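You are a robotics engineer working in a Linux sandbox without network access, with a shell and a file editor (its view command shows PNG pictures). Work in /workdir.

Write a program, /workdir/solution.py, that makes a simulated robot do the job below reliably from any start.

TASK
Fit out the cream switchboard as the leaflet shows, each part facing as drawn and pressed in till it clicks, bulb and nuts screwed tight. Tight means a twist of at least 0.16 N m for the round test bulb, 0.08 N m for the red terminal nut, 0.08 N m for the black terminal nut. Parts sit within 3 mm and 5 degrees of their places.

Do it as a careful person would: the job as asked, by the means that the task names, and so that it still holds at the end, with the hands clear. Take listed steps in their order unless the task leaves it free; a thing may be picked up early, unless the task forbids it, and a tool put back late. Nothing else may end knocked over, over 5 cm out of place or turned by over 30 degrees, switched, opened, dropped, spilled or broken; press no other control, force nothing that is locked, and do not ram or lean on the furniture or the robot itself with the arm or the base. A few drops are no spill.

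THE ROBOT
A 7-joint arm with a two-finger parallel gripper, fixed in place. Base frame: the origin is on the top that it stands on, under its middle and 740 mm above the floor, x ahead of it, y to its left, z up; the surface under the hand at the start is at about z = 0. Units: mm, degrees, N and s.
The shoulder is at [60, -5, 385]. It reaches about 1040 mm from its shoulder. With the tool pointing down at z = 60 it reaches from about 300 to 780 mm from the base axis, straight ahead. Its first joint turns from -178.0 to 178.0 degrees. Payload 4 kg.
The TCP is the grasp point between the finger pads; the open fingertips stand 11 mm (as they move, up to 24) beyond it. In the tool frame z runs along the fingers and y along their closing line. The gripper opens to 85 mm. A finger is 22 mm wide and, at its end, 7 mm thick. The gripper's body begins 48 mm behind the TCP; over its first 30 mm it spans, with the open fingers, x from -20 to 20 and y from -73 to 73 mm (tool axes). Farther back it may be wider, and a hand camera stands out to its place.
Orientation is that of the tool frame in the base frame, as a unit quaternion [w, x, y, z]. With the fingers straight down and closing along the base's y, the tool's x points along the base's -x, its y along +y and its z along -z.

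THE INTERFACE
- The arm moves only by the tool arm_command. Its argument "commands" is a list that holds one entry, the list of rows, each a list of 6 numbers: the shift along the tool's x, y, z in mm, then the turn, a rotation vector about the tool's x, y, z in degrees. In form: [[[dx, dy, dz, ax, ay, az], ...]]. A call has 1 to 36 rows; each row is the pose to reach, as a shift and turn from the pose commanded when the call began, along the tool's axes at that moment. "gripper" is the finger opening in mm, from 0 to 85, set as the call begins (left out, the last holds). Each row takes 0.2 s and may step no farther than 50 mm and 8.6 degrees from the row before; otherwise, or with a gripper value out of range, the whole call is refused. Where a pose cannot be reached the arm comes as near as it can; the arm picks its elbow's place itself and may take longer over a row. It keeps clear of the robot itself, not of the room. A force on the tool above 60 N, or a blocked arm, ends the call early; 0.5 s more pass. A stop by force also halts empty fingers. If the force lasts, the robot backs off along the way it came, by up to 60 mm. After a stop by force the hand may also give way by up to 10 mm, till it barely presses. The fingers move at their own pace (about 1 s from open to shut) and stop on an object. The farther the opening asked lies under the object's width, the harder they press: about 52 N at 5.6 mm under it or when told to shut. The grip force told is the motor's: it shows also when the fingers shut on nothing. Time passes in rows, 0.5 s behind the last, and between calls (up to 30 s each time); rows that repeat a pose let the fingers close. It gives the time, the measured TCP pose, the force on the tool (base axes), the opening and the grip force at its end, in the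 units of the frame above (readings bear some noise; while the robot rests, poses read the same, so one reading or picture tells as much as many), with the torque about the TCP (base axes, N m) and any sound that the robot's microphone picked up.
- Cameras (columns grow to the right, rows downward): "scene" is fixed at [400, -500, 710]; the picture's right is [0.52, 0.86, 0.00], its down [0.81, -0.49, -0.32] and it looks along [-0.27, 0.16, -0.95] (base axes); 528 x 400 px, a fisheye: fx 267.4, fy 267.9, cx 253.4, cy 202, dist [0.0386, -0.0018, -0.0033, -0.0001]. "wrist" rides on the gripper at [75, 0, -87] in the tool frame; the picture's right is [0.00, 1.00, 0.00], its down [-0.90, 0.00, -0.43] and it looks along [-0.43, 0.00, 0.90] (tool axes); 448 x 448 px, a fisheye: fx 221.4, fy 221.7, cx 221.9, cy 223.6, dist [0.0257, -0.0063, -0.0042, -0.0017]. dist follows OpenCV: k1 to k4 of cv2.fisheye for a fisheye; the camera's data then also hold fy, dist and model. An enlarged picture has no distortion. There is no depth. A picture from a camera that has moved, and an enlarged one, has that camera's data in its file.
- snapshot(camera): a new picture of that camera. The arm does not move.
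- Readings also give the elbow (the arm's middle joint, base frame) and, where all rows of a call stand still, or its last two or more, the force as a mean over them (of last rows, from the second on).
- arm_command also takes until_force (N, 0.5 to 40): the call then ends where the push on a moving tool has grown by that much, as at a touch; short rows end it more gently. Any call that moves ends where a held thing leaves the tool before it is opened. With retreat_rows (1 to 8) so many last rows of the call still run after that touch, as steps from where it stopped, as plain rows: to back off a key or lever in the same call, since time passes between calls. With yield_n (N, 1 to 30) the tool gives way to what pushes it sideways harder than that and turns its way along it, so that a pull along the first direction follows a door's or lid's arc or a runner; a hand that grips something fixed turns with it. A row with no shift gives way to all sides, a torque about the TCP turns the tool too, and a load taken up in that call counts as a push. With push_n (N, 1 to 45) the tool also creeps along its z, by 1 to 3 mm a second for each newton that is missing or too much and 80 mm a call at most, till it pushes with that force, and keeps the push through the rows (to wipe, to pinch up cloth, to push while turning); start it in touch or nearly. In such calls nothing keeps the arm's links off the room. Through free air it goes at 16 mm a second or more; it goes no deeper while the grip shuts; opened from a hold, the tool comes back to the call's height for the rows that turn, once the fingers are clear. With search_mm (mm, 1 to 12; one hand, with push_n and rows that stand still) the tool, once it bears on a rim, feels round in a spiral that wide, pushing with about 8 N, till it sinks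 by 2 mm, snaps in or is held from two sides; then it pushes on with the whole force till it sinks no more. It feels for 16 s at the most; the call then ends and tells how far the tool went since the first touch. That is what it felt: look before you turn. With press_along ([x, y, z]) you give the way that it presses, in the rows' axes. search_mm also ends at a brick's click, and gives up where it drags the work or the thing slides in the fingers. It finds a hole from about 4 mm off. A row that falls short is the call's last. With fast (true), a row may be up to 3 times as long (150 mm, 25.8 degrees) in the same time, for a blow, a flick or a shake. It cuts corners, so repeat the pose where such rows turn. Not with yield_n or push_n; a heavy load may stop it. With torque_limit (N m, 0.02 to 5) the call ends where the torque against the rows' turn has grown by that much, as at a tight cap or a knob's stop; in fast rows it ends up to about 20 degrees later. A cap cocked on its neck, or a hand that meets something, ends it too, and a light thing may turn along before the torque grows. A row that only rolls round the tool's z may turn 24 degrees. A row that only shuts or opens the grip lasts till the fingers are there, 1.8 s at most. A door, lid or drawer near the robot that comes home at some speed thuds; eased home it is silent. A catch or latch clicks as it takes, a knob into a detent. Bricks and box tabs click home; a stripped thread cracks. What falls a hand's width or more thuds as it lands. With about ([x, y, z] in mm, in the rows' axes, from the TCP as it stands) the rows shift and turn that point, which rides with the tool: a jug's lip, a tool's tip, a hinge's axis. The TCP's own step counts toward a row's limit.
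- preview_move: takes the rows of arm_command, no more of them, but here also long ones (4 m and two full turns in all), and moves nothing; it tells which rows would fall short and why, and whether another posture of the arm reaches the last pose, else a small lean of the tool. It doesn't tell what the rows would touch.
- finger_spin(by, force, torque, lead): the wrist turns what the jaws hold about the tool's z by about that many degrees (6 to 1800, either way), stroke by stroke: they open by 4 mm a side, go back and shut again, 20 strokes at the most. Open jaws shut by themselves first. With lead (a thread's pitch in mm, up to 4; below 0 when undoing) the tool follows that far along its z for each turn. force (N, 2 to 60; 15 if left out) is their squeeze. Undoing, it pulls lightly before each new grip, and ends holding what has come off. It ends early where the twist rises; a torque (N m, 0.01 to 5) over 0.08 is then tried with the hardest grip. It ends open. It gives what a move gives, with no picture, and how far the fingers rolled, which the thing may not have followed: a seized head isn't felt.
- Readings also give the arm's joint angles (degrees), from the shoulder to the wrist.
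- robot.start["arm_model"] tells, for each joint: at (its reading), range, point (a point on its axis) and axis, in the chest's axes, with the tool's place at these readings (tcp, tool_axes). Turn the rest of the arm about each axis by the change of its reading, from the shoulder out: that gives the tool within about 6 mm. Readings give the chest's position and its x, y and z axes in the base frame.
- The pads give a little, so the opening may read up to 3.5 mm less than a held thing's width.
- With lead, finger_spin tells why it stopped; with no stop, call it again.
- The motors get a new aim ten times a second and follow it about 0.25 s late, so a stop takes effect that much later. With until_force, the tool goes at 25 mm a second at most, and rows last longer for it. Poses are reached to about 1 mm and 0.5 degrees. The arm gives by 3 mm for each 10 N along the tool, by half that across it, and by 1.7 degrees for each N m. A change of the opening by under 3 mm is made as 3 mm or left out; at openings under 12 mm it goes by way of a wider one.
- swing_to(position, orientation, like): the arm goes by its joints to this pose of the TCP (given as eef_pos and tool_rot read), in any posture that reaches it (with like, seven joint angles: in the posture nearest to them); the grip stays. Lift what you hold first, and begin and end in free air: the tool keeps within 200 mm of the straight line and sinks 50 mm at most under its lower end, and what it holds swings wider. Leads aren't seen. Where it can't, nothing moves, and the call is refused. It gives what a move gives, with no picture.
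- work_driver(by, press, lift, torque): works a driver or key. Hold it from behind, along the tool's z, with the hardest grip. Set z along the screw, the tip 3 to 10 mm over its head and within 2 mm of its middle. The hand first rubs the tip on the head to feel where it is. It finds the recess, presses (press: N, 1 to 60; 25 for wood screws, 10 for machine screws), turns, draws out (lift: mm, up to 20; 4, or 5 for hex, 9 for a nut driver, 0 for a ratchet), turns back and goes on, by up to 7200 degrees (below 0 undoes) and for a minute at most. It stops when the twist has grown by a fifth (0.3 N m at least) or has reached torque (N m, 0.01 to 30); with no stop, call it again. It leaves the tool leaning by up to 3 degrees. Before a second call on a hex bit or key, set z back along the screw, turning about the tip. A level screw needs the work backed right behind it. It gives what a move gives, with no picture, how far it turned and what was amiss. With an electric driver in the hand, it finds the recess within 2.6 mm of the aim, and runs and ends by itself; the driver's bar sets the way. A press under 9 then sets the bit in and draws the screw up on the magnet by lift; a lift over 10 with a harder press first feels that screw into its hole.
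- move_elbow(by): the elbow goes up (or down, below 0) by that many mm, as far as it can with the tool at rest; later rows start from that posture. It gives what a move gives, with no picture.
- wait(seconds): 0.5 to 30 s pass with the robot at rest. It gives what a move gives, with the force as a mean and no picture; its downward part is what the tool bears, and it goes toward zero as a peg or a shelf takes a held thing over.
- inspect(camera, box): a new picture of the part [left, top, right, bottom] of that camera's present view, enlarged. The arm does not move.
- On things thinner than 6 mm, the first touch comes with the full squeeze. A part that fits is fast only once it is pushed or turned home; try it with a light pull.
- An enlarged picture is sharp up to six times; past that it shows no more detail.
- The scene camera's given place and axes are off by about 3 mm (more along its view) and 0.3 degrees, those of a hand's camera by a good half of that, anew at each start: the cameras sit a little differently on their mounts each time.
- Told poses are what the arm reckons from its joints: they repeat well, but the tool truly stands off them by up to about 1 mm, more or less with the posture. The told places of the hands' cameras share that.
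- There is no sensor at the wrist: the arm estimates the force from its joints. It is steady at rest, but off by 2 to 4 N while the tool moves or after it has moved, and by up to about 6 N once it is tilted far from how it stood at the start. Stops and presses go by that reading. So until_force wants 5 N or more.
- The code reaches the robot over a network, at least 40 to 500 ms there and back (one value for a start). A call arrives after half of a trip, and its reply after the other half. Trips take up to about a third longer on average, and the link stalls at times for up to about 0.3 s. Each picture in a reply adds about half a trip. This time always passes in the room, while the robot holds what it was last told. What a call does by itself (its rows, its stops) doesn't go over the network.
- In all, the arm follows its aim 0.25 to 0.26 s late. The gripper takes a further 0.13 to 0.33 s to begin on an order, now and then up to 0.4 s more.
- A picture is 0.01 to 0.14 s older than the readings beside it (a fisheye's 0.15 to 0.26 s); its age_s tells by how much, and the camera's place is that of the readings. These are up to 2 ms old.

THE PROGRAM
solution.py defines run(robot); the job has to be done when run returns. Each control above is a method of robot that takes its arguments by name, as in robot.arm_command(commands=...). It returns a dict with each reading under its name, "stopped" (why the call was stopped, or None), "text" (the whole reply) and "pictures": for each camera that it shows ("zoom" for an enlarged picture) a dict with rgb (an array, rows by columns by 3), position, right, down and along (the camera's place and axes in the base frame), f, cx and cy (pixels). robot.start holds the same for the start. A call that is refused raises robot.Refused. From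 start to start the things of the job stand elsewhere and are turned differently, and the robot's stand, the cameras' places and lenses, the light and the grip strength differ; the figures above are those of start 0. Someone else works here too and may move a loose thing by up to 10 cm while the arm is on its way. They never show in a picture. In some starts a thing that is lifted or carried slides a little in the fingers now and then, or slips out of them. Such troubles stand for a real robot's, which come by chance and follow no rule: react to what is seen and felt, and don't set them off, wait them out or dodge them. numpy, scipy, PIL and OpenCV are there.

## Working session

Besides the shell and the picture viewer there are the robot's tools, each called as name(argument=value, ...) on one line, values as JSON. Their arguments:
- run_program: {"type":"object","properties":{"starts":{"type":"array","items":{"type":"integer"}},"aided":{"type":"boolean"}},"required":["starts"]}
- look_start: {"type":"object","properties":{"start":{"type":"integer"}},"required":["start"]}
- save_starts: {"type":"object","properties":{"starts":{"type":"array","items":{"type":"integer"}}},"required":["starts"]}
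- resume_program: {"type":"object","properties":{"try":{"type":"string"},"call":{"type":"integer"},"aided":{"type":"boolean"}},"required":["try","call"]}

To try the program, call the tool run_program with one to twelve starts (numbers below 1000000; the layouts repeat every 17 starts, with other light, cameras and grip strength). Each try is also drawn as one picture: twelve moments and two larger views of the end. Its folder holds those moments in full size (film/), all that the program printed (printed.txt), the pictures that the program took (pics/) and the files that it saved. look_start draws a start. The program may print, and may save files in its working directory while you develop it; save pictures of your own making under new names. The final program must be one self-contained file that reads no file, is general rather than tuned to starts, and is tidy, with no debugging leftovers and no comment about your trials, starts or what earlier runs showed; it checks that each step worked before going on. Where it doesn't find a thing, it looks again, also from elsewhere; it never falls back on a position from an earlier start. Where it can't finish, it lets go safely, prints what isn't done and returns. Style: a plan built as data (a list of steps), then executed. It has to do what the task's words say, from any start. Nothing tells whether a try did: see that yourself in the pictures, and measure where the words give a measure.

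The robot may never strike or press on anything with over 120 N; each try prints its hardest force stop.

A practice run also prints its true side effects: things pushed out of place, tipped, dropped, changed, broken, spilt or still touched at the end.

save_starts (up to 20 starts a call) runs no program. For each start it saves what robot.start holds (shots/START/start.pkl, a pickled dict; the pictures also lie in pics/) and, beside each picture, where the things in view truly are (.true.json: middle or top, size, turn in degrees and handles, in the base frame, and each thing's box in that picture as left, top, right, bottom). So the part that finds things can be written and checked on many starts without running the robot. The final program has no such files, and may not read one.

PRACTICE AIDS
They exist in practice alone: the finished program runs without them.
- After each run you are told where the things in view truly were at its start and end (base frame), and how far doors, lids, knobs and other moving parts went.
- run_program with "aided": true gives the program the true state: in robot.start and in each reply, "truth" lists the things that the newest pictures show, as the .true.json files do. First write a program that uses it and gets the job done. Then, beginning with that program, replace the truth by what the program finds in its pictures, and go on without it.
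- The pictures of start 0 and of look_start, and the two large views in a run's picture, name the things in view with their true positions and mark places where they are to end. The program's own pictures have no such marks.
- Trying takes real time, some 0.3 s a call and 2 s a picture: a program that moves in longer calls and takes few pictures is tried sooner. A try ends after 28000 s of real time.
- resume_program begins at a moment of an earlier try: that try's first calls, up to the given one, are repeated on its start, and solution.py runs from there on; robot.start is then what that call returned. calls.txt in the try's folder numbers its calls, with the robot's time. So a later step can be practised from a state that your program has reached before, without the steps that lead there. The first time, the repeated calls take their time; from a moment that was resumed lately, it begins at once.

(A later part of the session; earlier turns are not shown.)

View /workdir/runs/037_start41/film.png

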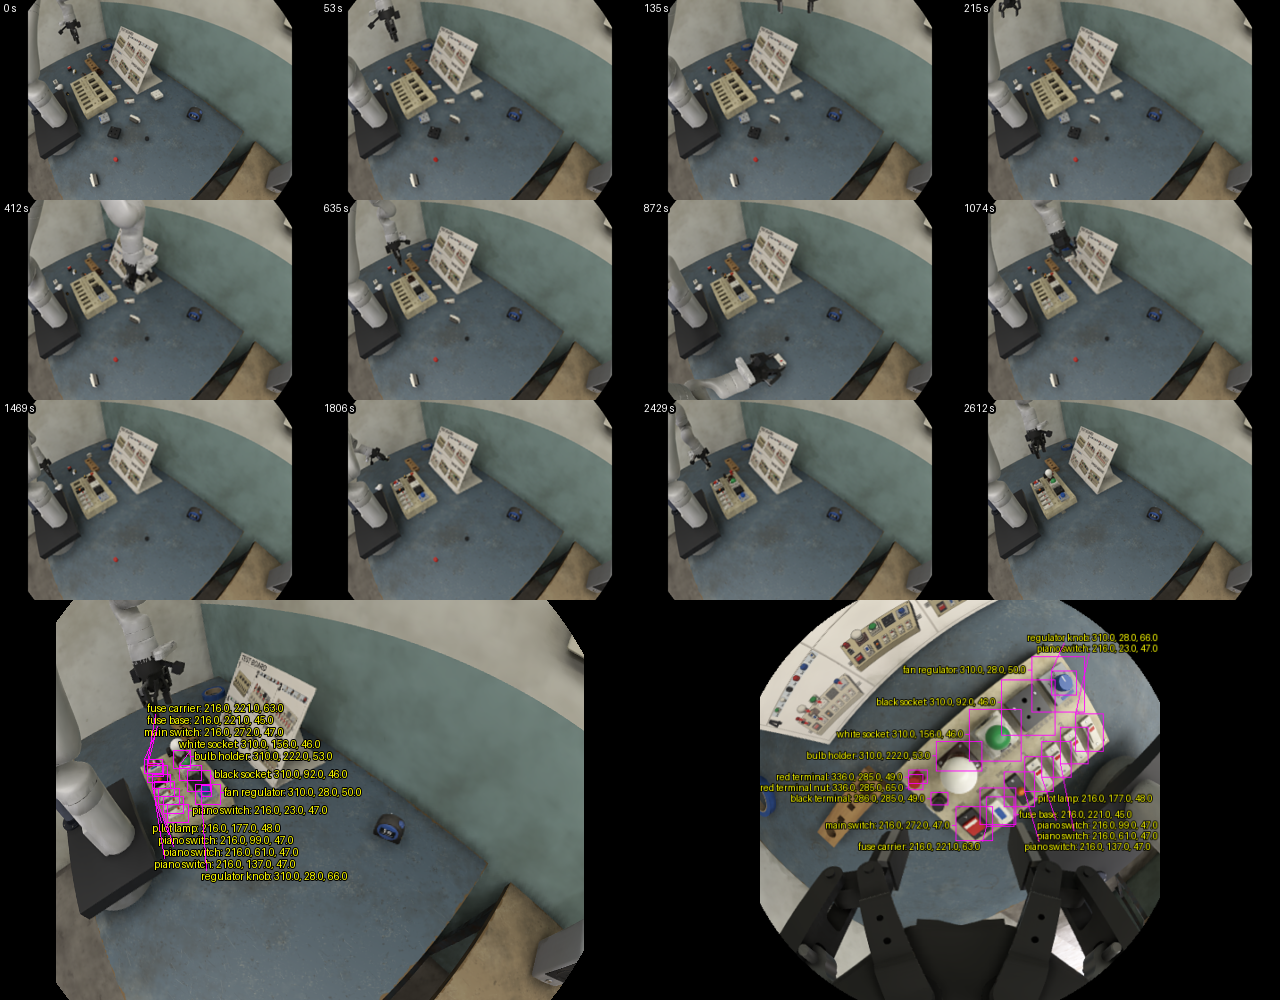

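```bash
cd /workdir; cat src/f_bench.py
```

```text
# ---------------------------------------------------------------------------------------------------------------------
# Knowing the work place
# ---------------------------------------------------------------------------------------------------------------------

# Places to look down on, in the board frame.
STATIONS = [(x, y) for x, ys in ((360, (-160, 200)), (-20, (200, -160)), (-400, (200, -160))) for y in ys]
SURVEY_HEIGHT = 560.0
SURVEY_HALF = 220.0
SPOT_PITCH = 10.0
CALIBRATION_VIEWS = [(SURVEY_HEIGHT, 0), (340, 0), (230, 0), (230, 90), (340, 90),
                     (SURVEY_HEIGHT, 180), (340, 180), (340, 270)]


def square(plane, half):
    return apply(plane, np.insert(lattice((-half, -half), (half, half), half), 2, 0, axis=1))


def around(thing, margin=10):
    """Points that frame a thing in a picture."""
    return thing.middle + (thing.corners - thing.middle) * (1 + margin / thing.kind.radius)


def table_cells(spot, half):
    cells = lattice(spot[:2] - half, spot[:2] + half, SPOT_PITCH / 2)
    return set(map(tuple, np.round(cells / SPOT_PITCH).astype(int).tolist()))


def disc(diameter):
    return cv2.getStructuringElement(cv2.MORPH_ELLIPSE, (diameter, diameter))


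class Bench:
    """What stands where, the looks that find it out, and the arm's ways between it all."""

    def __init__(self, arm):
        self.arm = arm
        self.room = [Thing(TABLE, np.eye(4)), Thing(ROBOT, np.eye(4))]
        self.board = self.rack = None
        self.fitted, self.loose, self.clutter = {}, [], []
        self.held = self.sought = None
        self.bare = set()

    def known(self, but=None):
        things = (*self.room, self.board, self.rack, *self.fitted.values(), *self.loose)
        return [thing for thing in things if thing and thing is not but]

    def obstacles(self, but=None):
        return self.known(but) + self.clutter

    def in_hand(self):
        return replace(self.held, pose=self.arm.pose @ self.held.pose)

    def floor_under(self, part):
        """The height of the table, the rack or the board, whichever is under the part."""
        for support, top in ((self.rack, RACK_TOP), (self.board, BOARD_TOP)):
            if np.all(np.abs(apply(inverse(support.pose), part.middle)[:2]) < support.solids[0].high[:2]):
                return top
        return 0.0

    def travel(self, joints):
        """Swings to a posture by a free route; by another if that is refused, and from higher up if there is none."""
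        arm, refusals = self.arm, 0
        for _ in range(5):
            found = routes(arm.joints, joints, load_balls(arm.gap, self.held), self.obstacles(), ALL_LEVELS)
            route = list(itertools.islice(found, 1 + 3 * refusals))
            if not route:
                arm.feel(shift(z=np.clip(250 - arm.pose[2, 3], 0, 40)) @ arm.pose)
            elif all(arm.swing(posture) for posture in route[-1]):
                return
            refusals += bool(route)
        raise Setback("there is no free way for the arm")

    def sight(self, points, but=None):
        """A view of the points, and the things other than `but` that may show in it."""
        view = self.arm.look(points)
        if view is None:
            raise Setback("the camera cannot see the place")
        others = self.known(but) + [Thing(finger_solids(self.arm.gap) + PALM, self.arm.pose)]
        return view, others + ([self.in_hand()] if self.held and but is not self.held else [])

    def look_down(self, spot, height, spins=(0, 90, 180, 270)):
        """Brings the hand camera to this height, as nearly over the spot as is easy, and aims it there."""
        way = spot[:2] - SHOULDER[:2]
        bearing = np.degrees(np.arctan2(way[1], way[0]))
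        tools, costs = [], []
        for swerve, radius, spin in itertools.product(range(-45, 46, 15), range(240, 601, 60), spins):
            eye = SHOULDER * (1, 1, 0) + apply(turn(Z, bearing + swerve), radius * X) + height * Z
            along = unit(spot - eye)
            across = unit(np.cross(along, apply(turn(Z, bearing + swerve + spin), X)))
            tools.append(frame(np.cross(across, along), across, along, eye) @ turn(Y, 5) @ shift(*-self.arm.mount[:3, 3]))
            costs.append((angle(along, -Z) / 14) ** 2)
        effort, joints = ease(np.array(tools), 0)
        options = [Stand(tools[k], None, joints[k, side], effort[k, side] + costs[k])
                   for k, side in np.argwhere(np.isfinite(effort))]
        padded = [replace(thing, doubt=thing.doubt + 25) for thing in self.obstacles()]
        stand = roomiest(options, self.arm.joints, 85, padded, 20)
        if not stand:
            raise Setback("there is no place to look from")
        self.travel(stand.joints)
        self.arm.rest()

    def locate(self, kind, spots, reach, known=None):
        """Finds a large thing near one of the spots, wherever it was known to be; looks on till a match is sure."""
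        matches = []
        for spot in spots:
            try:
                self.look_down(spot, SURVEY_HEIGHT)
                view, others = self.sight(square(shift(*spot), reach + 0.6 * kind.radius), known)
                patch = Patch(view, others, shift(*spot), reach + 1.6 * kind.radius + 40, 6.0)
                thing = best_match(patch, search(patch, [kind], reach, 4)).thing
                view, others = self.sight(around(thing, 50), known)
            except Setback:
                continue
            thing = refine(thing, [(view, others)], ON_TOP, reaches=(20, 14, 10, 7, 5, 3))
            patch = Patch(view, others, shift(*thing.middle[:2]), 1.6 * kind.radius + 20, kind.radius / 70, [thing])
            match = best_match(patch, [thing, replace(thing, pose=thing.pose @ turn(Z, 180))])
            if min(match.shown, match.edges, match.paint) > 0.45:
                matches.append(match)
                if match.edges > 0.7:
                    break
        if not matches:
            raise Setback(f"the {kind.name} is not to be seen")
        return max(matches, key=attrgetter("edges")).thing

    def calibrate(self):
        """Finds the board's exact pose, and how the camera truly sits on the hand, from views all round the board."""
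        spot, sights = self.board.middle, []
        for height, spin in CALIBRATION_VIEWS:
            try:
                self.look_down(spot, height, [spin])
                sights.append(self.sight(self.board.corners, self.board))
            except Setback:
                continue
        told = [view.pose for view, _ in sights]
        doubts, twists = np.array([10, 10, 0.3, 0.03, 0.03, 3, 1.5, 1.5, 2, 0.25, 0.25, 0.25]), np.zeros(12)
        start = self.board.pose
        for reach in (6, 4, 2.5, 1.5, 1.5):
            twists += solve([edge_equations(self.board, *sight, reach, spot) for sight in sights], doubts, -twists)
            self.board.pose = moved(start, twists[:6], spot)
            self.arm.mount_error = shift(*twists[6:9]) @ turn(twists[9:])
            for (view, _), pose in zip(sights, told):
                view.pose = pose @ self.arm.mount_error

    def explore(self):
        """Finds the board, the leaflet, the rack and the loose things."""
        self.clutter = [Thing([block("unseen", 4000, 4000, 0, 300)], np.eye(4))]
        self.arm.glide(shift(z=max(420 - self.arm.pose[2, 3], 0)) @ self.arm.pose, gripper=85)
        self.board = self.locate(BOARD, [apply(turn(Z, bearing), 340 * X) for bearing in (10, -30, 50, -70, 90)], 190)
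        self.room.append(Thing(WALLS, self.board.pose))
        self.find_leaflet(9.0)
        self.clutter = [Thing([block("unseen", 4000, 4000, 0, 80)], np.eye(4))]
        self.calibrate()
        self.find_leaflet(3.0)
        self.find_rack()
        self.clutter = []
        self.survey_all()

    def find_leaflet(self, doubt):
        spots = apply(self.board.pose, [[0, 200, 0], [-200, 200, 0], [200, 200, 0]])
        self.room[3:] = [Thing(LEAFLET_STAND, self.locate(LEAFLET, spots, 130, *self.room[3:]).pose, doubt)]

    def find_rack(self):
        spots = [self.rack.middle * (1, 1, 0)] if self.rack else []
        spots += list(apply(self.board.pose, [[x, y, 0] for y in (100, -130) for x in (-330, 330)]))
        self.rack = self.locate(RACK, spots, 130, self.rack)

    def survey_all(self, offset=(0, 0), until=lambda: False):
        for x, y in STATIONS:
            if not until():
                self.survey(apply(self.board.pose, [x + offset[0], y + offset[1], 0]))

    def survey(self, spot, on_board=False):
        """Looks down on the table round the spot, and notes anew all that lies there."""
        plane = shift(*spot[:2], BOARD_TOP) @ turn(Z, heading(self.board.pose))
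        self.arm.grip(85)
        try:
            self.look_down(spot * (1, 1, 0), SURVEY_HEIGHT)
        except Setback:
            return
        eye = (self.arm.pose @ self.arm.mount)[:3, 3]
        floor = shift(z=-BOARD_TOP) @ plane
        plane = shift(*(eye - floor[:3, 3]) * BOARD_TOP / eye[2]) @ floor
        half = SURVEY_HALF * (1 - BOARD_TOP / eye[2])
        blinds = [*self.room, self.board, Thing(finger_solids(85) + PALM, self.arm.pose)]
        for things in (self.loose, self.clutter):
            things[:] = [thing for thing in things
                         if np.abs(apply(inverse(floor), thing.middle)[:2]).max() > SURVEY_HALF - 35
                         or trace(blinds, eye, (thing.middle - eye)[None])[0][0] < 1 or self.floor_under(thing) == RACK_TOP]
        patches = []
        for x, y in itertools.product((-0.5, 0.5), repeat=2):
            try:
                patches.append(Patch(*self.sight(square(plane @ shift(x * half, y * half), 0.55 * half)), plane, half, 2.0))
            except Setback:
                continue
        if patches:
            self.sort_out(patches, on_board)

    def sort_out(self, patches, on_board):
        """Takes a closer picture of all that stands out in the patches; what is no part is noted as clutter."""
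        ground, cell, eye = patches[0].ground, patches[0].cell, patches[0].view.eye
        seen = np.any([patch.open for patch in patches], 0) & (on_board | (ground[..., 2] < 1))
        odds = np.max([np.delete(patch.odds, [CHANNEL["table"]], 0).max(0) for patch in patches], 0)
        odd = ((cv2.GaussianBlur(np.maximum(odds, 0), (0, 0), 1.5) > 0.45) & seen).astype(np.uint8)
        spots = np.round(ground[..., :2] / SPOT_PITCH).astype(int)
        self.bare |= set(map(tuple, spots[seen & (ground[..., 2] < 1)].tolist()))
        self.bare -= set(map(tuple, spots[odd > 0].tolist()))
        odd[cv2.dilate(cv2.morphologyEx(odd, cv2.MORPH_OPEN, disc(45)), disc(9)) > 0] = 0
        fixtures = [*self.room[1:], self.board, self.rack]
        for _ in range(40):
            thickness = cv2.distanceTransform(np.pad(odd, 1), cv2.DIST_L2, 5)[1:-1, 1:-1] * cell
            bulk = (thickness >= 5) * (thickness + cv2.GaussianBlur(thickness, (0, 0), 2))
            peak = np.unravel_index(bulk.argmax(), odd.shape)
            if thickness[peak] < 5:
                break
            spot = ground[peak] + (eye - ground[peak]) * (1, 1, 0) * 12 / eye[2]
            match = self.identify(spot)
            done = np.linalg.norm(ground - ground[peak], axis=-1) < thickness[peak] + (6 if match else 16)
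            if match:
                self.loose.append(replace(match.thing, doubt=max(match.thing.doubt, 2.0)))
                covered = np.isfinite(trace([match.thing], eye, patches[0].rays)[0]).reshape(odd.shape)
                done |= cv2.dilate(covered.astype(np.uint8), disc(7)) > 0
            elif thickness[peak] > 8 and spot[2] < 1 and clearance(balls([spot + 20 * Z], 0), fixtures) >= 30:
                rim = cv2.convexHull(ground[done & (odd > 0)][:, :2].astype(np.float32))[:, 0]
                height = np.clip(4 * thickness[peak], 20, 150)
                self.clutter.append(Thing([Solid("clutter", [[*xy, z] for xy in rim for z in (0, height)])], np.eye(4), 3.0))
            odd[done] = 0

    def identify(self, spot):
        """The part that lies at the spot, if there is one."""
        try:
            view, others = self.sight(square(shift(*spot) @ shift(z=12), 58))
        except Setback:
            return None
        match = recognise(view, others, spot, KINDS)
        if spot[2] > BOARD_TOP - 1:
            match.thing = replace(rested(match.thing, view.eye, others), doubt=4.0)
        if self.sought and not (match.good and match.edges > 0.75):
            askew = make_out(view, others, spot, self.sought)
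            if askew.good and askew.spill < 0.15 and (not match.good or askew.edges > match.edges + 0.1):
                match = askew
        twin = any(np.linalg.norm(thing.middle - match.thing.middle) < 14 for thing in (*self.loose, *self.fitted.values()))
        return match if match.good and not twin else None

    def free_spots(self, near, count, apart):
        """Roomy places of the bare table that are easy to work at, not far from a point and well apart from each other."""
        cells = np.array(sorted(self.bare))
        low = cells.min(0) - 1
        bare = np.zeros(cells.max(0) - low + 2, np.uint8)
        bare[tuple((cells - low).T)] = 1
        margin = cv2.distanceTransform(bare, cv2.DIST_L2, 5)[tuple((cells - low).T)] * SPOT_PITCH
        spots = np.insert(cells * SPOT_PITCH, 2, 0, axis=1)
        room, headroom = (distances(spots + z * Z, self.obstacles()[1:]) for z in (15, 180))
        cost = ((np.linalg.norm(spots[:, :2] - SHOULDER[:2], axis=1) - 420) / 130) ** 2
        cost += 3 * (70 / np.minimum(margin, 110)) ** 2 + np.maximum(150 - headroom, 0) / 40
        cost += np.linalg.norm(spots - self.board.pose[:3, 3], axis=1) / 300 + np.linalg.norm(spots - near, axis=1) / 200
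        cost += np.maximum(np.degrees(np.arctan2(spots[:, 1], spots[:, 0])) - 70, 0) / 12
        chosen = []
        for spot in spots[np.argsort(cost)][((margin > 35) & (room > 50))[np.argsort(cost)]]:
            if len(chosen) < count and all(np.linalg.norm(spot - other) > apart for other in chosen):
                chosen.append(spot)
        return chosen

    def lift_off(self, part):
        """Notes that a loose part no longer lies where it did."""
        self.loose.remove(part)
        if self.floor_under(part) < 1:
            self.bare |= table_cells(part.middle, part.kind.radius + 8)
```

```bash
cd /workdir; cat src/d_plan.py
```

```text
# ---------------------------------------------------------------------------------------------------------------------
# Kinematics and planning
# ---------------------------------------------------------------------------------------------------------------------

SHOULDER = np.array([60.0, 0.0, 385.0])
UPPER_ARM, FOREARM, WRIST_TO_TCP = 420.8, 314.4, 309.5
JOINT_LOW = np.array([-175, -126, -175, 2, -175, -117, -175.0])
JOINT_HIGH = np.array([112, 126, 175, 145, 175, 117, 175.0])  # The first joint keeps the arm this side of the post.
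UPRIGHT_ARM = np.array([0, 0, 0, 100, 0, 80, 0.0])
SWIVELS = np.array([0, -15, 15, -30, 30.0])
STEEPEST_TILT = 68.0
HOVER = 60.0
LOW_LEVELS = (0, 135, 175, 230)
ALL_LEVELS = LOW_LEVELS + (330, 480)
OVERHANG = Thing(ROBOT[:1], np.eye(4))


def about(axis, radians):
    """Turns about the y (1) or z (2) axis, for an array of angles."""
    i, j = (axis + 1) % 3, (axis + 2) % 3
    turns = np.zeros(np.shape(radians) + (3, 3))
    turns[..., axis, axis] = 1
    turns[..., i, i] = turns[..., j, j] = np.cos(radians)
    turns[..., j, i], turns[..., i, j] = np.sin(radians), -np.sin(radians)
    return turns


def forward(joints):
    """Elbow, wrist and tool pose for a set of joint angles, or for a stack of them."""
    q = np.radians(np.moveaxis(joints, -1, 0))
    upper = about(2, q[0]) @ about(1, q[1])
    fore = upper @ about(2, -q[2]) @ about(1, q[3])
    hand = fore @ about(2, -q[4]) @ about(1, q[5]) @ about(2, np.pi - q[6])
    elbow = SHOULDER + UPPER_ARM * upper[..., 2]
    wrist = elbow + FOREARM * fore[..., 2]
    tool = np.zeros(hand.shape[:-2] + (4, 4)) + np.eye(4)
    tool[..., :3, :3], tool[..., :3, 3] = hand, wrist + WRIST_TO_TCP * hand[..., 2]
    return elbow, wrist, tool


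def postures(tools):
    """Joint angles for each tool pose: one set for each swivel of the elbow and each side of the wrist."""
    reach = (tools[:, :3, 3] - WRIST_TO_TCP * tools[:, :3, 2] - SHOULDER)[:, None]
    distance = np.linalg.norm(reach, axis=-1, keepdims=True)
    along = (distance ** 2 + UPPER_ARM ** 2 - FOREARM ** 2) / (2 * distance)
    side = unit(np.cross(Z, reach))
    swivel = np.radians(SWIVELS)[:, None]
    outward = np.cos(swivel) * np.cross(unit(reach), side) + np.sin(swivel) * side
    elbow = along * unit(reach) + np.sqrt(np.maximum(UPPER_ARM ** 2 - along ** 2, 0)) * outward
    q1, q2 = np.arctan2(elbow[..., 1], elbow[..., 0]), np.arccos(np.clip(elbow[..., 2] / UPPER_ARM, -1, 1))
    back = np.sum(elbow[..., :2] * reach[..., :2], -1) < 0
    q1, q2 = q1 - np.pi * np.sign(q1) * back, np.where(back, -q2, q2)
    upper = about(2, q1) @ about(1, q2)
    fore = np.einsum("...ji,...j->...i", upper, reach - elbow)
    q3 = -np.arctan2(fore[..., 1], fore[..., 0])
    bend = (distance[..., 0] ** 2 - UPPER_ARM ** 2 - FOREARM ** 2) / (2 * UPPER_ARM * FOREARM)
    q4 = np.arccos(np.clip(bend, -1, 1)) + 0 * q1
    hand = np.swapaxes(upper @ about(2, -q3) @ about(1, q4), -1, -2) @ tools[:, None, :3, :3]
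    q5, q6 = -np.arctan2(hand[..., 1, 2], hand[..., 0, 2]), np.arccos(np.clip(hand[..., 2, 2], -1, 1))
    q7 = -np.arctan2(-hand[..., 2, 1], hand[..., 2, 0])
    sides = [np.stack([q1, q2, q3, q4, q5 + flip, q6 * np.cos(flip), q7 + flip], -1) for flip in (0, np.pi)]
    return (np.degrees(np.concatenate(sides, 1)) + 180) % 360 - 180


def strain(joints):
    """A cost for each posture of `postures`; it grows near limits and singular postures and is infinite beyond."""
    margin = np.minimum(joints - JOINT_LOW, JOINT_HIGH - joints)
    wanted = np.array([20, 15, 20, 6, 30, 12, 30])
    cost = 3 * np.sum(np.maximum(1 - margin / wanted, 0) ** 2, -1) + np.abs(np.tile(SWIVELS, 2)) / 25
    cost += 0.5 * np.maximum(1 - np.abs(joints[..., 5]) / 15, 0) + 2 * np.maximum(1 - joints[..., 3] / 45, 0)
    return np.where(np.all(margin > wanted / 4, -1) & (joints[..., 3] > 15), cost, np.inf)


def ease(tools, rise=HOVER):
    """For each tool pose and side of the wrist: the cost of working there and up to `rise` above, and the posture above."""
    levels = np.array([postures(shift(z=z) @ tools) for z in (0, rise / 2, rise)])
    jump = np.abs(np.diff(levels, axis=0)).max((0, -1))
    cost = (strain(levels).max(0) + np.where(jump < 45, jump / 45, np.inf)).reshape(len(tools), 2, len(SWIVELS))
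    best = cost.argmin(2) + (0, len(SWIVELS))
    return cost.min(2), levels[-1, np.arange(len(tools))[:, None], best]


def skin(solid, pitch):
    """Points on the surface of a solid, about `pitch` apart."""
    points = [solid.points]
    for corners in solid.points[ConvexHull(solid.points).simplices]:
        steps = int(np.linalg.norm(corners - np.roll(corners, 1, 0), axis=1).max() / pitch) + 1
        weights = [(i, j, steps - i - j) for i in range(steps + 1) for j in range(steps + 1 - i)]
        points.append(np.array(weights) @ corners / steps)
    points = np.concatenate(points)
    return points[np.unique(np.floor(points / pitch * 1.3), axis=0, return_index=True)[1]]


def balls(points, radius):
    return np.column_stack([points, np.full(len(points), radius)])


def skin_balls(thing):
    return balls(apply(thing.pose, np.concatenate([skin(solid, 6) for solid in thing.bulk()])), 0)


BODY_BALLS = np.concatenate([balls(skin(solid, 14), 4) for solid in PALM + CAMERA_MOUNT])


@functools.lru_cache(None)
def hand_balls(gap):
    """The hand as small balls (x, y, z, radius); the radius holds the doubt about its shape."""
    return np.concatenate([BODY_BALLS] + [balls(skin(solid, 4), 0) if k % 5 < 2 else balls(skin(solid, 9), 2)
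                                          for k, solid in enumerate(finger_solids(gap))])


def load_balls(gap, held):
    """The hand with what it holds, if anything."""
    return np.concatenate([hand_balls(round(gap))] + ([balls(held.corners, 3)] if held else []))


def placed_balls(pose, cloud):
    return np.column_stack([apply(pose, cloud[:, :3]), cloud[:, 3]])


def arm_balls(joints):
    elbow, wrist, _ = forward(joints)
    return balls(np.concatenate([np.linspace(SHOULDER, elbow, 10)[5:], np.linspace(elbow, wrist, 8)]), 52)


def clearance(cloud, things, enough=30.0):
    """The least distance between the balls and the things, counted up to `enough` and not far below zero."""
    least = enough
    points, radii = np.ascontiguousarray(cloud[:, :3].T), cloud[:, 3]
    lowest, highest = (points - radii).min(1), (points + radii).max(1)
    for thing in things:
        low, high = thing.bounds()
        if least < -20 or max(*(low - highest), *(lowest - high)) > least:
            continue
        near = cloud[np.maximum(low[:, None] - points, points - high[:, None]).max(0) < radii + least]
        if len(near):
            local = apply(inverse(thing.pose), near[:, :3]).T
            for solid in thing.bulk():
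                outside = (solid.planes[:, :3] @ local + solid.planes[:, 3:]).max(0)
                least = min(least, (outside - near[:, 3]).min() - thing.doubt)
    return least


def distances(points, things):
    """For each point, about how far it is from the nearest of the things."""
    return np.min([(apply(inverse(thing.pose), points) @ solid.planes[:, :3].T + solid.planes[:, 3]).max(1) - thing.doubt
                   for thing in things for solid in thing.bulk()], 0)


@dataclass
class Hold:
    """A way to hold a part: the tool's pose in the part's frame, and the part's width between the pads."""
    tool: np.ndarray
    width: float
    cost: float
    slack: float = 9.0

    @property
    def opening(self):
        return min(round(self.width + self.slack), 85)

    @property
    def release(self):
        return self.opening - 2


UPRIGHT_HOLDS = [(0, 0, 9)]
SQUARE_HOLDS = [(lean, 0, 9) for lean in range(0, 360, 6)]
DIAGONAL_HOLDS = [(lean, 0, 9) for lean in range(45, 360, 90)]
TIGHT_HOLDS = [(lean, 0, 5) for lean in range(0, 360, 6)]
SKEW_HOLDS = [(lean, skew, 7) for lean in range(0, 360, 12) for skew in (-26, -18, -10, 10, 18, 26)]


def holds(kind, sources, goals, floors, styles):
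    """The firm holds in which the hand stays over both floors with the part at a source and at a goal.

    Each style is a lean about the closing line, a skew of that line against the faces, and the slack of the open fingers.
    """
    ends = [(np.unique(poses[:, 2].round(3), axis=0), floor) for poses, floor in zip((sources, goals), floors)]
    found = []
    for grip, (lean, skew, slack) in itertools.product(kind.grips, styles):
        patch = apply(inverse(turn(Y, 180 + lean)), np.insert(grip.patch, 1, 0, axis=1))[:, [0, 2]]
        middle = patch.mean(0)
        axes = grip.axes @ turn(Y, 180 + lean) @ moved(np.eye(4), np.array([0, 0, 0, skew, 0, 0]), middle[1] * Z)
        if any((rows[:, :3] @ axes[:3, 2]).min() > -np.cos(np.radians(STEEPEST_TILT)) for rows, _ in ends):
            continue
        short = grip.width / 2 * abs(np.sin(np.radians(skew)))
        aside = 0 if styles is UPRIGHT_HOLDS else 9
        tips = lattice((middle[0] - aside, patch[:, 1].min()), (middle[0] + aside, patch[:, 1].max() + 9), 1.0)
        inside = np.minimum(11 - np.abs(patch[:, 0] - tips[:, :1]), tips[:, 1:] - short - patch[:, 1])
        cover = np.clip(inside - 0.5, 0, 1.5) / 1.5
        area = np.maximum(cover.sum(1), 1e-6)
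        off_centre = np.linalg.norm(cover @ patch / area[:, None] - middle, axis=1)
        cost = 1.2 * np.sqrt(min(len(patch), 170) / area) + off_centre / 6 + np.abs(tips[:, 0] - middle[0]) / 12
        cost += np.maximum(3 - inside.max(1), 0)
        for rows, floor in ends:
            steepest = rows[(rows[:, :3] @ axes[:3, 2]).argmin()] @ axes
            room = (tips @ steepest[[0, 2]] + steepest[3] - floor
                    - 11 * abs(steepest[0]) - (grip.width / 2 + 12) * abs(steepest[1]))
            cost += np.where(room > 1.2, 0.4 * np.maximum(3 - room, 0), np.inf)
        offsets = tips - tips[cost.argmin()]
        choices = [offsets[:, 1] < np.inf, offsets[:, 1] < -2.5]
        if styles is TIGHT_HOLDS:
            choices += [offsets[:, 1] < -6, offsets[:, 0] < -4, offsets[:, 0] > 4]
        for k in {np.where(choice, cost, np.inf).argmin() for choice in choices if (cost[choice] < 6).any()}:
            tool = axes @ shift(tips[k, 0], 0, tips[k, 1] - finger_tip(grip.width))
            found += [Hold(tool @ turn(Z, spin), grip.width + abs(skew) / 10, cost[k] + abs(skew) / 10 + grip.cost, slack)
                      for spin in (0, 180)]
    return found


def fingertip_holds(gap, leans):
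    """The ways to bear with the fingertips, this far apart, on a level place at the origin."""
    return [Hold(turn(Z, spin) @ turn(Y, 180 + lean) @ shift(10 * np.sign(lean), 0, -finger_tip(gap)), gap, abs(lean) / 20)
            for spin in (0, 180) for lean in leans]


@dataclass
class Stand:
    """A pose of the tool at work, the pose of the part there, and the arm's posture when it hovers a `way` off."""
    tool: np.ndarray
    part: np.ndarray
    joints: np.ndarray
    cost: float
    way: tuple = (0, 0, HOVER)

    def off(self, share):
        """The shift by this share of the way."""
        return shift(*np.multiply(share, self.way))

    def slanted(self):
        """The same stand, reached along the fingers."""
        way = -self.tool[:3, 2] * HOVER / max(-self.tool[2, 2], 0.6)
        options = postures((shift(*way) @ self.tool)[None])[0]
        cost = strain(options) + np.abs(options - self.joints).max(1) / 20
        return Stand(self.tool, self.part, options[cost.argmin()], self.cost + cost.min(), tuple(way))


def crowding(stand, opening, things, kind):
    """A cost for how near hand and arm come to things, and a part of this kind to the overhang, on the stand's way."""
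    cloud = hand_balls(opening)
    room = min(clearance(placed_balls(stand.tool, cloud), things, 10), clearance(arm_balls(stand.joints), things, 10))
    for share in (0.5, 0.25, 0.75, 1):
        if room > 0.7:
            room = clearance(placed_balls(stand.off(share) @ stand.tool, cloud), things, room)
        if room > 0.7 and kind:
            room = clearance(balls(apply(stand.off(share) @ stand.part, kind.corners), 3), [OVERHANG], room)
    return 6 / room - 0.6 if room > 0.7 else np.inf


def stands(options, poses, shunned=()):
    """For each hold, the ways to stand at one of the part's poses, not yet checked for room.

    Tool poses near the shunned ones cost more.
    """
    tools = poses[None] @ np.array([hold.tool for hold in options])[:, None]
    tilt = np.degrees(np.arccos(np.clip(-tools[..., 2, 2], -1, 1)))
    level = tilt < STEEPEST_TILT + 0.5
    cost, joints = np.full(tilt.shape + (2,), np.inf), np.zeros(tilt.shape + (2, 7))
    cost[level], joints[level] = ease(tools[level])
    cost += (tilt[..., None] / 60) ** 2
    for tool in shunned:
        cost += 2.0 * np.all(np.abs(tools - tool) < (0.3, 0.3, 0.3, 15), (-1, -2))[..., None]
    return [[Stand(tools[h, k], poses[k], joints[h, k, side], cost[h, k, side])
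             for k, side in np.argwhere(np.isfinite(cost[h]))] for h in range(len(options))]


def roomiest(candidates, near, opening, things, limit=14.0, kind=None):
    """The best of the stands once their room and their way from a posture count, if it costs less than the limit."""
    best = None
    ways = [np.abs(stand.joints - near).max() / 150 for stand in candidates]
    for cost, stand in sorted(((stand.cost + way, stand) for stand, way in zip(candidates, ways)), key=lambda pair: pair[0]):
        if cost >= limit:
            break
        cost += crowding(stand, opening, things, kind)
        if cost < limit:
            best, limit = replace(stand, cost=cost), cost
    return best


def all_stands(options, poses, shunned=()):
    """The stands of all holds in one list, each with the cost of its hold added."""
    return [replace(stand, cost=stand.cost + hold.cost)
            for hold, found in zip(options, stands(options, poses, shunned)) for stand in found]


def best_stand(options, poses, near, opening, things, shunned=(), limit=14.0):
    """The best stand in any of the holds, with the part at any of the poses."""
    return roomiest(all_stands(options, poses, shunned), near, opening, things, limit)


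def promising(kind, lying, standing, things):
    """Those of a part's lying poses from which it is easiest to bring it to one of the standing poses."""
    options = holds(kind, lying[0] @ kind.spins, standing, (0, 0), DIAGONAL_HOLDS)
    puts = [best_stand([hold], standing, UPRIGHT_ARM, hold.release, things) for hold in options]
    options = [replace(hold, cost=put.cost) for hold, put in zip(options, puts) if put]
    costs = [12.0]
    for pose in lying if options else []:
        stand = best_stand(options, pose @ kind.spins, UPRIGHT_ARM, options[0].opening, things, limit=min(costs) + 1)
        costs.append(stand.cost if stand else np.inf)
    return lying[np.flatnonzero(np.array(costs[1:]) < min(costs) + 1)]


@dataclass
class Carry:
    hold: Hold
    pick: Stand
    put: Stand


def plan_carry(kind, pose, goals, floors, things, styles, shunned, limit=15.0):
    """The best way to take a part from its pose to one of the goals in one hold."""
    sources = pose @ kind.spins
    options = holds(kind, sources, goals, floors, styles)
    if not options:
        return None
    trials = [(hold, picks, puts, min(pick.cost for pick in picks), min(put.cost for put in puts))
              for hold, picks, puts in zip(options, stands(options, sources, shunned), stands(options, goals, shunned))
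              if picks and puts]
    best, dead_ends = None, 0
    for hold, picks, puts, least_pick, least_put in sorted(trials, key=lambda trial: trial[0].cost + sum(trial[3:])):
        if hold.cost + least_pick + least_put >= limit - 0.5 or dead_ends > 12:
            break
        near = min(puts, key=lambda put: put.cost).joints if len(goals) <= ROUND else UPRIGHT_ARM
        if np.linalg.norm(pose[:2, 3] - OVERHANG.middle[:2]) < 280:
            picks += [pick.slanted() for pick in picks]
        pick = roomiest(picks, near, hold.opening, things, limit - hold.cost - least_put, kind)
        put = pick and roomiest(puts, pick.joints, hold.release, things, limit - hold.cost - pick.cost)
        if put:
            cloud = load_balls(hold.width, Thing(kind.solids, inverse(hold.tool), kind=kind))
            if next(routes(pick.joints, put.joints, cloud, things, LOW_LEVELS), None):
                best, limit = Carry(hold, pick, put), hold.cost + pick.cost + put.cost
            else:
                dead_ends += 1
    return best


def plan_drag(part, near, things):
    """A stand with the shut fingertips on top of a part, and the level shift by which that draws it into the open."""
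    cloud = skin_balls(part)
    ways = [apply(turn(Z, bearing), 45 * X) for bearing in range(0, 360, 20)]
    rooms = np.array([[clearance(cloud + [*share * way, 0], things[1:], 60) for share in (0, 0.25, 0.5, 1)] for way in ways])
    gains = np.where(rooms[:, 1:].min(1) > rooms[:, 0] - 1, rooms[:, 3] - rooms[:, 0], 0)
    above = part.middle + 200 * Z
    top = above - Z * trace([part], above, -Z[None])[0][0]
    places = np.array([shift(*top) @ turn(Z, yaw) for yaw in range(0, 180, 15)])
    choices = all_stands(fingertip_holds(0, range(-66, 67, 11)), places)
    stand = roomiest(choices + [stand.slanted() for stand in choices], near, 0, things)
    for k in np.argsort(-gains) if stand else []:
        hands = [placed_balls(shift(*share * ways[k]) @ stand.tool, hand_balls(0)) for share in (0.3, 0.6, 1)]
        if gains[k] > 5 and clearance(np.concatenate(hands), things) > 1:
            return stand, shift(*ways[k])
    return None, None


def bend_to(joints, places):
    """The postures changed, mostly in shoulder and elbow, so that the TCP comes as near to the places as it can."""
    freedom = np.array([1, 1, 0.05, 1, 0.05, 0.05, 0])
    for _ in range(8):
        tips = forward(joints[:, None] + np.eye(8, 7, -1))[2][..., :3, 3]
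        slopes = tips[:, 1:] - tips[:, :1]
        pull = np.linalg.solve(slopes.transpose(0, 2, 1) * freedom @ slopes + 0.2 * np.eye(3),
                               (places - tips[:, 0])[..., None])
        joints = np.clip(joints + np.clip(freedom * (slopes @ pull)[..., 0], -20, 20), JOINT_LOW + 2, JOINT_HIGH - 2)
    return joints


def arc(start, end, level, draw, stretch):
    """Postures from one to another on which the TCP rounds the shoulder, not lower than the level.

    Midway the arc is drawn by a share toward an easy radius and away from the post, and the wrist is stretched by a share.
    """
    x, y, z = (forward(np.array([start, end]))[2][:, :3, 3] - SHOULDER * (1, 1, 0)).T
    count = np.abs((end - start) / (22, 22, 30, 25, 40, 35, 120)).max() + 2 * max(draw, stretch)
    shares = np.linspace(0, 1, int(np.ceil(max(count, 0.1))) + 1)
    bump = np.sqrt(np.sin(np.pi * shares).clip(0))
    radius, bearing, height = (np.interp(shares, (0, 1), ends) for ends in (np.hypot(x, y), np.arctan2(y, x), z))
    radius += draw * bump * (340 - radius)
    bearing -= draw * bump * np.maximum(bearing - np.radians(40), 0)
    joints = start + shares[:, None] * (end - start)
    joints[:, 5] *= 1 - stretch * bump
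    places = np.column_stack([radius * np.cos(bearing), radius * np.sin(bearing), np.maximum(height, level)])
    joints = bend_to(joints, places + SHOULDER * (1, 1, 0))
    return [start, *joints[int(z[0] > level - 10):len(joints) - int(z[1] > level - 10)], end]


def detour(start, end, level, share, swerve):
    """Postures by way of a place in the open, at which the wrist (with no level, the arm) has done a share of its change."""
    via = start + share * (end - start)
    via[0] = min((start[0] + end[0]) / 2, 45) + swerve
    if level:
        via = bend_to(via[None], SHOULDER * (1, 1, 0) + apply(turn(Z, via[0]), [[400, 0, level]]))[0]
    return arc(start, via, 0, 0, 0) + arc(via, end, 0, 0, 0)[1:]


def routes(start, end, cloud, things, levels):
    """Chains of postures to swing through, lowest first; near its ends a chain may be as close to things as there."""
    def room(joints, margin):
        tool = forward(joints)[2]
        return tool[:3, 3], clearance(np.concatenate([placed_balls(tool, cloud), arm_balls(joints)]), things, margin)

    def fits(joints, margin):
        place, there = room(joints, margin)
        return there >= min(margin, *(at_end - 1 + np.linalg.norm(place - spot) / 8 for spot, at_end in ends))

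    def between(a, b):
        return np.linspace(a, b, int(np.abs(a - b).max() / 2.5) + 3)[1:-1]

    ends = [room(joints, 30) for joints in (start, end)]
    lowest = min(spot[2] for spot, _ in ends)
    shapes = itertools.product([level for level in levels if not 0 < level < lowest + 10], (0, 0.5, 1), (0, 0.6, 1))
    shapes = sorted(shapes, key=lambda shape: shape[0] / 100 + 0.6 * shape[1] + 0.8 * shape[2])
    shapes = [*((arc, *shape) for shape in shapes), *itertools.product([detour], levels[2:], (0.5, 0, 1), (0, -35)),
              *itertools.product([detour], [0], (0, 1), (25, 0))]
    for margin, (way, *shape) in itertools.product((18, 8), shapes):
        chain = way(start, end, *shape)
        if all(fits(joints, margin) for joints in chain[1:-1]):
            path = np.concatenate([between(a, b) for a, b in zip(chain, chain[1:])])
            if all(fits(joints, margin) for offset in (2, 0, 3, 1) for joints in path[offset::4]):
                yield chain[1:]
```

```bash
cd /workdir; cat dev/log.py; cat runs/037_start39/printed.txt | cut -c1-160 | head -40; ls runs/037_start39/dbg | head -3; ls runs/037_start39/ runs/037_start39/dbg | grep state
```

```text
# ---- dev logging ----
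import pickle, os, sys, time, traceback
_print = print
np.set_printoptions(suppress=True)
_S = dict(n=0, arm=None, fit=None, calls=0)
_LOG = open('log.txt', 'w', buffering=1)
os.makedirs('dbg', exist_ok=True)
def log(*a):
    t = _S['arm'].reply['t'] if _S['arm'] else 0
    _print('%6.0f #%d' % (t, _S['calls']), *a, file=_LOG)
def print(*a):
    e = sys.exc_info()[1]
    if e is not None and not isinstance(e, Setback): a += ('BUG', traceback.format_exc()[-700:])
    log('!!', *a); _print('#%d' % _S['calls'], *a)
_ALL = {k.name: k for k in KINDS + [BOARD, RACK, LEAFLET]}
def pack(t):
    return (t.kind.name if t.kind else [(s.paint, s.points, s.bevel) for s in t.solids], t.pose, t.doubt, t.merit)
def unpack(p):
    k = _ALL[p[0]] if isinstance(p[0], str) else None
    return Thing(k.solids if k else [Solid(*s) for s in p[0]], p[1], p[2], k, p[3])
def dump(tag, view, others, things, extra=None, text=''):
    _S['n'] += 1; name = 'dbg/%03d_%s' % (_S['n'], tag.replace(' ', '_'))
    pickle.dump(dict(rgb=view.rgb.astype(np.uint8), f=view.f, cx=view.centre[0], cy=view.centre[1], pose=view.pose, others=[pack(t) for t in others],
                     things=[pack(t) for t in things], extra=extra, text=text), open(name + '.pkl', 'wb'))
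    log(name, text)
def rest_of(t):
    return int(np.argmax([(apply(t.kind.spins, r[2, :3]) @ t.pose[2, :3]).max() for r in t.kind.rests]))
def mtext(m): return '%s r%d %s p%.2f e%.2f s%.2f x%.2f %s' % (m.thing.kind.name, rest_of(m.thing), m.thing.middle.round(1), m.paint, m.edges, m.shown, m.spill, 'ok' if m.good else 'BAD')
def diff(a, b, axes=np.eye(4)):
    d = min((b @ s for s in a.kind.spins), key=lambda p: np.linalg.norm(rotvec(inverse(p) @ a.pose)))
    R = axes[:3, :3]
    return '%s %s' % (((apply(a.pose, a.kind.middle) - apply(d, a.kind.middle)) @ R).round(1), (rotvec(a.pose @ inverse(d)) @ R).round(1))
_recognise, _confirm, _mih, _mis, _plan_carry = recognise, confirm, measure_in_hand, measure_in_seat, plan_carry
def recognise(view, others, spot, kinds):
    m = _recognise(view, others, spot, kinds); dump('rec', view, others, [m.thing], spot, mtext(m)); return m
_make_out = make_out
def make_out(view, others, spot, kind):
    m = _make_out(view, others, spot, kind); dump('askew', view, others, [m.thing], spot, mtext(m) + ' up %s' % m.thing.pose[2, :3].round(2)); return m
def confirm(part, view, others):
    m = _confirm(part, view, others); dump('confirm ' + part.kind.name, view, others, [part, m.thing], None, mtext(m) + ' d ' + diff(m.thing, part.pose)); return m
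def measure_in_hand(part, tool, view, others):
    p, s = _mih(part, tool, view, others); dump('hand ' + part.kind.name, view, others, [part, p], tool, 'e%.2f d(tool) %s gap %.1f' % (s, diff(p, part.pose, tool), _S['arm'].gap)); return p, s
def measure_in_seat(part, view, others):
    h, s = _mis(part, view, others); dump('seat ' + part.kind.name, view, others, [part, replace(part, pose=shift(z=h) @ part.pose)], None, 'e%.2f h %.1f' % (s, h)); return h, s
def plan_carry(kind, pose, goals, *a, **k):
    t0 = time.process_time(); c = _plan_carry(kind, pose, goals, *a, **k); tl = lambda T: round(angle(T[:3, 2], -Z))
    log('plan', kind.name, len(goals), 'none' if not c else 'w%.0f hold %.1f pick %.1f (%d) put %.1f (%d) at %s' % (c.hold.width, c.hold.cost, c.pick.cost, tl(c.pick.tool), c.put.cost, tl(c.put.tool), c.put.part[:3, 3].round()), '%.1fs' % (time.process_time() - t0))
    return c
def wrap(cls, name, before=None, after=None):
    f = getattr(cls, name)
    def g(self, *a, **k):
        if before: before(self, *a, **k)
        r = f(self, *a, **k)
        if after: after(self, r, *a, **k)
        return r
    setattr(cls, name, g)
class Counting:
    def __init__(self, robot): self._r = robot
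    def __getattr__(self, name):
        f = getattr(self._r, name)
        if name in ('start', 'Refused'): return f
        def g(**k):
            _S['calls'] += 1
            try: r = f(**k)
            except self._r.Refused as e:
                _S['calls'] -= 1; log('   REFUSED', name, _S['arm'].joints.round(), np.round(k.get('like', 0)), str(e)[:60]); raise
            if r.get('stopped') or r.get('heard') or name == 'finger_spin' or 'push_n' in k:
                log('  ', name, {a: b for a, b in k.items() if a in ('push_n', 'search_mm', 'until_force', 'by')}, r['eef_pos'], 'F', r['wrist_force'], 'gap', r['finger_gap'], 'heard', r.get('heard'), '|', (r.get('stopped') or '').replace('the force on the tool changed by as much as was asked; the commanded pose now lies on the row', 'FORCE')[:170],
                    {a: b for a, b in r.items() if a not in _KEYS and not a.startswith('stopped')})
            return r
        return g
_KEYS = ('heard', 'text', 't', 'eef_pos', 'tool_rot', 'wrist_force', 'torque', 'finger_gap', 'finger_force', 'joint angles', 'elbow', 'pictures', 'truth', 'chest position', 'chest axes', 'mean force', "joints allow a turn about the tool's z of")
def save_state(f, tag):
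    b = f.bench
    pickle.dump(dict(calls=_S['calls'], room=[pack(t) for t in b.room], board=pack(b.board), rack=b.rack and pack(b.rack), fitted={STEPS.index(s): pack(t) for s, t in b.fitted.items()},
                     loose=[pack(t) for t in b.loose], clutter=[pack(t) for t in b.clutter], bare=b.bare, fast=[STEPS.index(s) for s in f.fast], mount_error=f.arm.mount_error, joints=f.arm.joints), open('dbg/state_%s.pkl' % tag, 'wb'))
def load_state(f, path):
    d = pickle.load(open(path, 'rb')); b = f.bench
    b.room, b.loose, b.clutter = ([unpack(p) for p in d[k]] for k in ('room', 'loose', 'clutter'))
    b.board, b.rack, b.bare = unpack(d['board']), unpack(d['rack']), d['bare']
    b.fitted = {STEPS[k]: unpack(p) for k, p in d['fitted'].items()}; f.fast = {STEPS[k] for k in d['fast']}; f.arm.mount_error = d['mount_error']; _S['calls'] += d['calls']
def _begin(self, robot): _S['fit'] = self
wrap(Fitter, '__init__', _begin)
wrap(Arm, '__init__', None, lambda self, r, robot: _S.update(arm=self))
wrap(Fitter, 'fit', lambda self, step: (log('=====', STEPS.index(step), step.kind.name), save_state(self, '%02d' % STEPS.index(step))))
wrap(Bench, 'locate', None, lambda self, t, kind, *a: log('located', kind.name, t.pose[:3, 3].round(1), round(heading(t.pose), 1), 'merit %.2f' % t.merit))
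_best_match = best_match
def best_match(patch, things):
    m = _best_match(patch, things)
    if m.thing.kind not in KINDS: log('  big', mtext(m), round(heading(m.thing.pose), 1))
    return m
wrap(Bench, 'calibrate', None, lambda self, r: log('calibrated', self.board.pose[:3, 3].round(2), round(heading(self.board.pose), 2), self.arm.mount_error[:3, 3].round(2), rotvec(self.arm.mount_error).round(2)))
wrap(Bench, 'survey', lambda self, spot, **k: log('survey', spot.round()))
_look_down = Bench.look_down
def _logged_look_down(self, spot, *a, **k):
    try: _look_down(self, spot, *a, **k)
    except Setback as e: log('   NOLOOK', spot.round(), a, e); raise
Bench.look_down = _logged_look_down
wrap(Bench, 'sort_out', lambda self, patches, *a: [dump('tile', p.view, p.others, []) for p in patches])
wrap(Bench, 'explore', None, lambda self, r: (log('explored', sorted((t.kind.name, rest_of(t), round(float(t.merit), 2)) for t in self.loose), 'clutter', [t.middle.round().tolist() for t in self.clutter]), save_state(_S['fit'], 'explored'),
     (lambda have, want: have != want and print('census: missing', [n for n in set(want) for _ in range(want.count(n) - have.count(n))], 'extra', [n for n in set(have) for _ in range(have.count(n) - want.count(n))]))(sorted(t.kind.name for t in self.loose), sorted(s.kind.name for s in STEPS))))
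wrap(Bench, 'travel', None, lambda self, r, j: log('  travel to', self.arm.pose[:3, 3].round(), self.arm.joints.round()))
wrap(Fitter, 'sight_goal', None, lambda self, g, goal, support: log('  goal shift', (g - goal)[:3, 3].round(2), rotvec(g @ inverse(goal)).round(2)))
_sight = Bench.sight
def _dumped_sight(self, points, but=None):
    v, o = _sight(self, points, but)
    if but is self.board and but is not None: dump('board', v, o, [self.board])
    return v, o
Bench.sight = _dumped_sight
wrap(Fitter, 'bring', None, lambda self, r, *a: log('  target', r[1][:3, 3].round(1), 'at', self.arm.pose[:3, 3].round(1), 'rot', rotvec(inverse(r[1]) @ self.arm.pose).round(1)))
wrap(Fitter, 'press_with_fingertips', lambda self, step: print('fingertips', step.kind.name))
wrap(Fitter, 'screw_anew', lambda self, step: print('screw anew', step.kind.name))
_run = run
def run(robot):
    try:
        _run(Counting(robot))
    except Exception:
        print(traceback.format_exc()[-900:])
    log('end; cpu %.0f' % time.process_time())
#221 white socket: a swing was stopped (the held thing left the tool; the commanded pose is now the measured one)
#284 bulb holder: a swing was stopped (the held thing left the tool; the commanded pose is now the measured one)
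#312 bulb holder: the fingers did not shut on it as they should
#431 black terminal: the fingers did not shut on it as they should
#687 piano switch: there is no free way for the arm
#694 piano switch: there is no free way for the arm
#701 piano switch: there is no free way for the arm
#708 piano switch: there is no free way for the arm
#715 piano switch: there is no free way for the arm
#781 piano switch: a swing was stopped (the held thing left the tool; the commanded pose is now the measured one)
#934 piano switch: a swing was stopped (the held thing left the tool; the commanded pose is now the measured one)
#1240 regulator knob: a swing was stopped (the held thing left the tool; the commanded pose is now the measured one)
#2193 Not done: fuse carrier
001_board.pkl
002_board.pkl
003_board.pkl
state_00.pkl
state_01.pkl
state_02.pkl
state_03.pkl
state_04.pkl
state_05.pkl
state_06.pkl
state_07.pkl
state_08.pkl
state_09.pkl
state_10.pkl
state_11.pkl
state_12.pkl
state_13.pkl
state_14.pkl
state_15.pkl
state_16.pkl
state_17.pkl
state_18.pkl
state_explored.pkl
```

```bash
cd /workdir; grep -n -E "#(6[5-9][0-9]|7[0-3][0-9]) " runs/037_start39/log.txt | cut -c1-190 | head -50; cat dev/t25.py | head -30
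```

```text
423:  1060 #653   travel to [ -9. 442. 102.] [ 94.  46.  -4. 101.  -1.  37. 144.]
424:  1062 #656 dbg/210_confirm_red_terminal red terminal r0 [-11.5 441.2  18. ] p0.87 e0.89 s1.00 x0.00 ok d [-1.5  1.2  0. ] [-0.2  0.2 -0.3]
425:  1076 #664   travel to [339. 285. 134.] [ 41.  39.  -2. 111.  -5.  35. 142.]
426:  1078 #667 dbg/211_hand_red_terminal e0.93 d(tool) [-0.   0.5 -0.1] [-0.   0.2 -0.1] gap 19.9
427:  1078 #668 dbg/212_board 
428:  1078 #668   goal shift [ 0.73  0.19 -0.21] [-0.    0.   -0.01]
429:  1082 #672 dbg/213_hand_red_terminal e0.92 d(tool) [ 0.1 -0.1  0. ] [ 0.   0.2 -0. ] gap 19.9
430:  1084 #673   target [339.  284.8  72.9] at [339.6 284.7  90.4] rot [ 0.3  0.2 -0.2]
431:  1084 #674    arm_command {'until_force': 8.0} [338.8, 284.5, 74.2] F [-0.6, 0.8, 1.4] gap 19.9 heard None | stopped in row 6: FORCE's line, as far along as the tool got {}
432:  1086 #676    arm_command {'push_n': 20} [339.2, 284.7, 73.1] F [-3.8, -3.6, 20.2] gap 19.9 heard snap |  {}
433:  1094 #680 dbg/214_board 
434:  1094 #680   goal shift [ 0.47  0.29 -0.25] [-0.  0.  0.]
435:  1094 #681 dbg/215_seat_red_terminal e0.97 h 0.3
436:  1094 #681 ===== 6 piano switch
437:  1094 #681 plan piano switch 48 w54 hold 2.1 pick 1.4 (30) put 2.1 (60) at [ 570. -210.   14.] 0.3s
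438:  1128 #687 !! piano switch: there is no free way for the arm
439:  1130 #688 plan piano switch 48 w54 hold 2.1 pick 3.4 (30) put 2.1 (60) at [ 570. -210.   14.] 0.5s
440:  1158 #694 !! piano switch: there is no free way for the arm
441:  1160 #695 plan piano switch 48 w54 hold 2.1 pick 5.4 (30) put 2.1 (60) at [ 570. -210.   14.] 0.5s
442:  1188 #701 !! piano switch: there is no free way for the arm
443:  1190 #702 plan piano switch 48 w54 hold 2.1 pick 7.4 (30) put 2.1 (60) at [ 570. -210.   14.] 0.5s
444:  1219 #708 !! piano switch: there is no free way for the arm
445:  1221 #709 plan piano switch 48 w54 hold 2.1 pick 9.4 (30) put 2.1 (60) at [ 570. -210.   14.] 0.5s
446:  1251 #715 !! piano switch: there is no free way for the arm
447:  1253 #716 plan piano switch 48 none 0.3s
448:  1253 #716 plan piano switch 72 none 0.4s
449:  1253 #716 plan piano switch 38 w54 hold 1.9 pick 0.6 (0) put 0.5 (0) at [ 429. -341.   12.] 0.4s
450:  1264 #721   travel to [ 450. -213.   86.] [-29.  46.  -0. 107.  -0.  27.  46.]
451:  1266 #724 dbg/216_confirm_piano_switch piano switch r2 [ 445.8 -213.6   11.6] p0.71 e0.89 s1.00 x0.00 ok d [-0.2 -0.3  0.1] [ 0.2 -0.7 -0. ]
452:  1277 #729   travel to [ 433. -338.   86.] [-43.  50.  -1.  95.   2.  35.  71.]
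453:  1279 #732 dbg/217_hand_piano_switch e0.93 d(tool) [ 0.   0.3 -0.5] [-0.1 -0.3 -0.1] gap 54.0
454:  1284 #736 dbg/218_hand_piano_switch e0.87 d(tool) [ 0.3 -0.3  0.3] [-0.2  0.  -0.1] gap 54.0
455:  1285 #737   target [ 432.7 -338.4   26.4] at [ 433.1 -338.1   31.4] rot [ 0.2 -0.1 -0.1]
456:  1285 #738    arm_command {'until_force': 5} [433.7, -338.9, 26.9] F [-0.9, 0.8, 1.3] gap 54.0 heard None | stopped in row 3: FORCE's line, as far along as the tool got {}
457:  1286 #739    arm_command {'until_force': 5} [433.6, -338.9, 26.9] F [-0.7, 0.6, 1.3] gap 54.0 heard None | stopped in row 2: FORCE's line, as far along as the tool got {}
from dbg import *
np.set_printoptions(suppress=True,linewidth=200)
for a in sys.argv[1:]:
    run,tag,spot=a.split(':'); spot=tuple(map(float,spot.split(',')))
    f=state(run,tag); b=f.bench; b.room[1]=Thing(ROBOT,np.eye(4))
    part=min(b.loose,key=lambda t:np.linalg.norm(t.middle[:2]-spot)); t0=time.process_time()
    r=plan_drag(part,UPRIGHT_ARM,b.obstacles(part))
    print(run,part.kind.name,part.middle.round(),part.pose[2,:3].round(1), r[0] and (round(r[0].cost,1),round(angle(r[0].tool[:3,2],-Z)),r[0].tool[:3,2].round(2),np.round(r[0].way),r[1][:3,3].round()),'%.1fs'%(time.process_time()-t0))
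```

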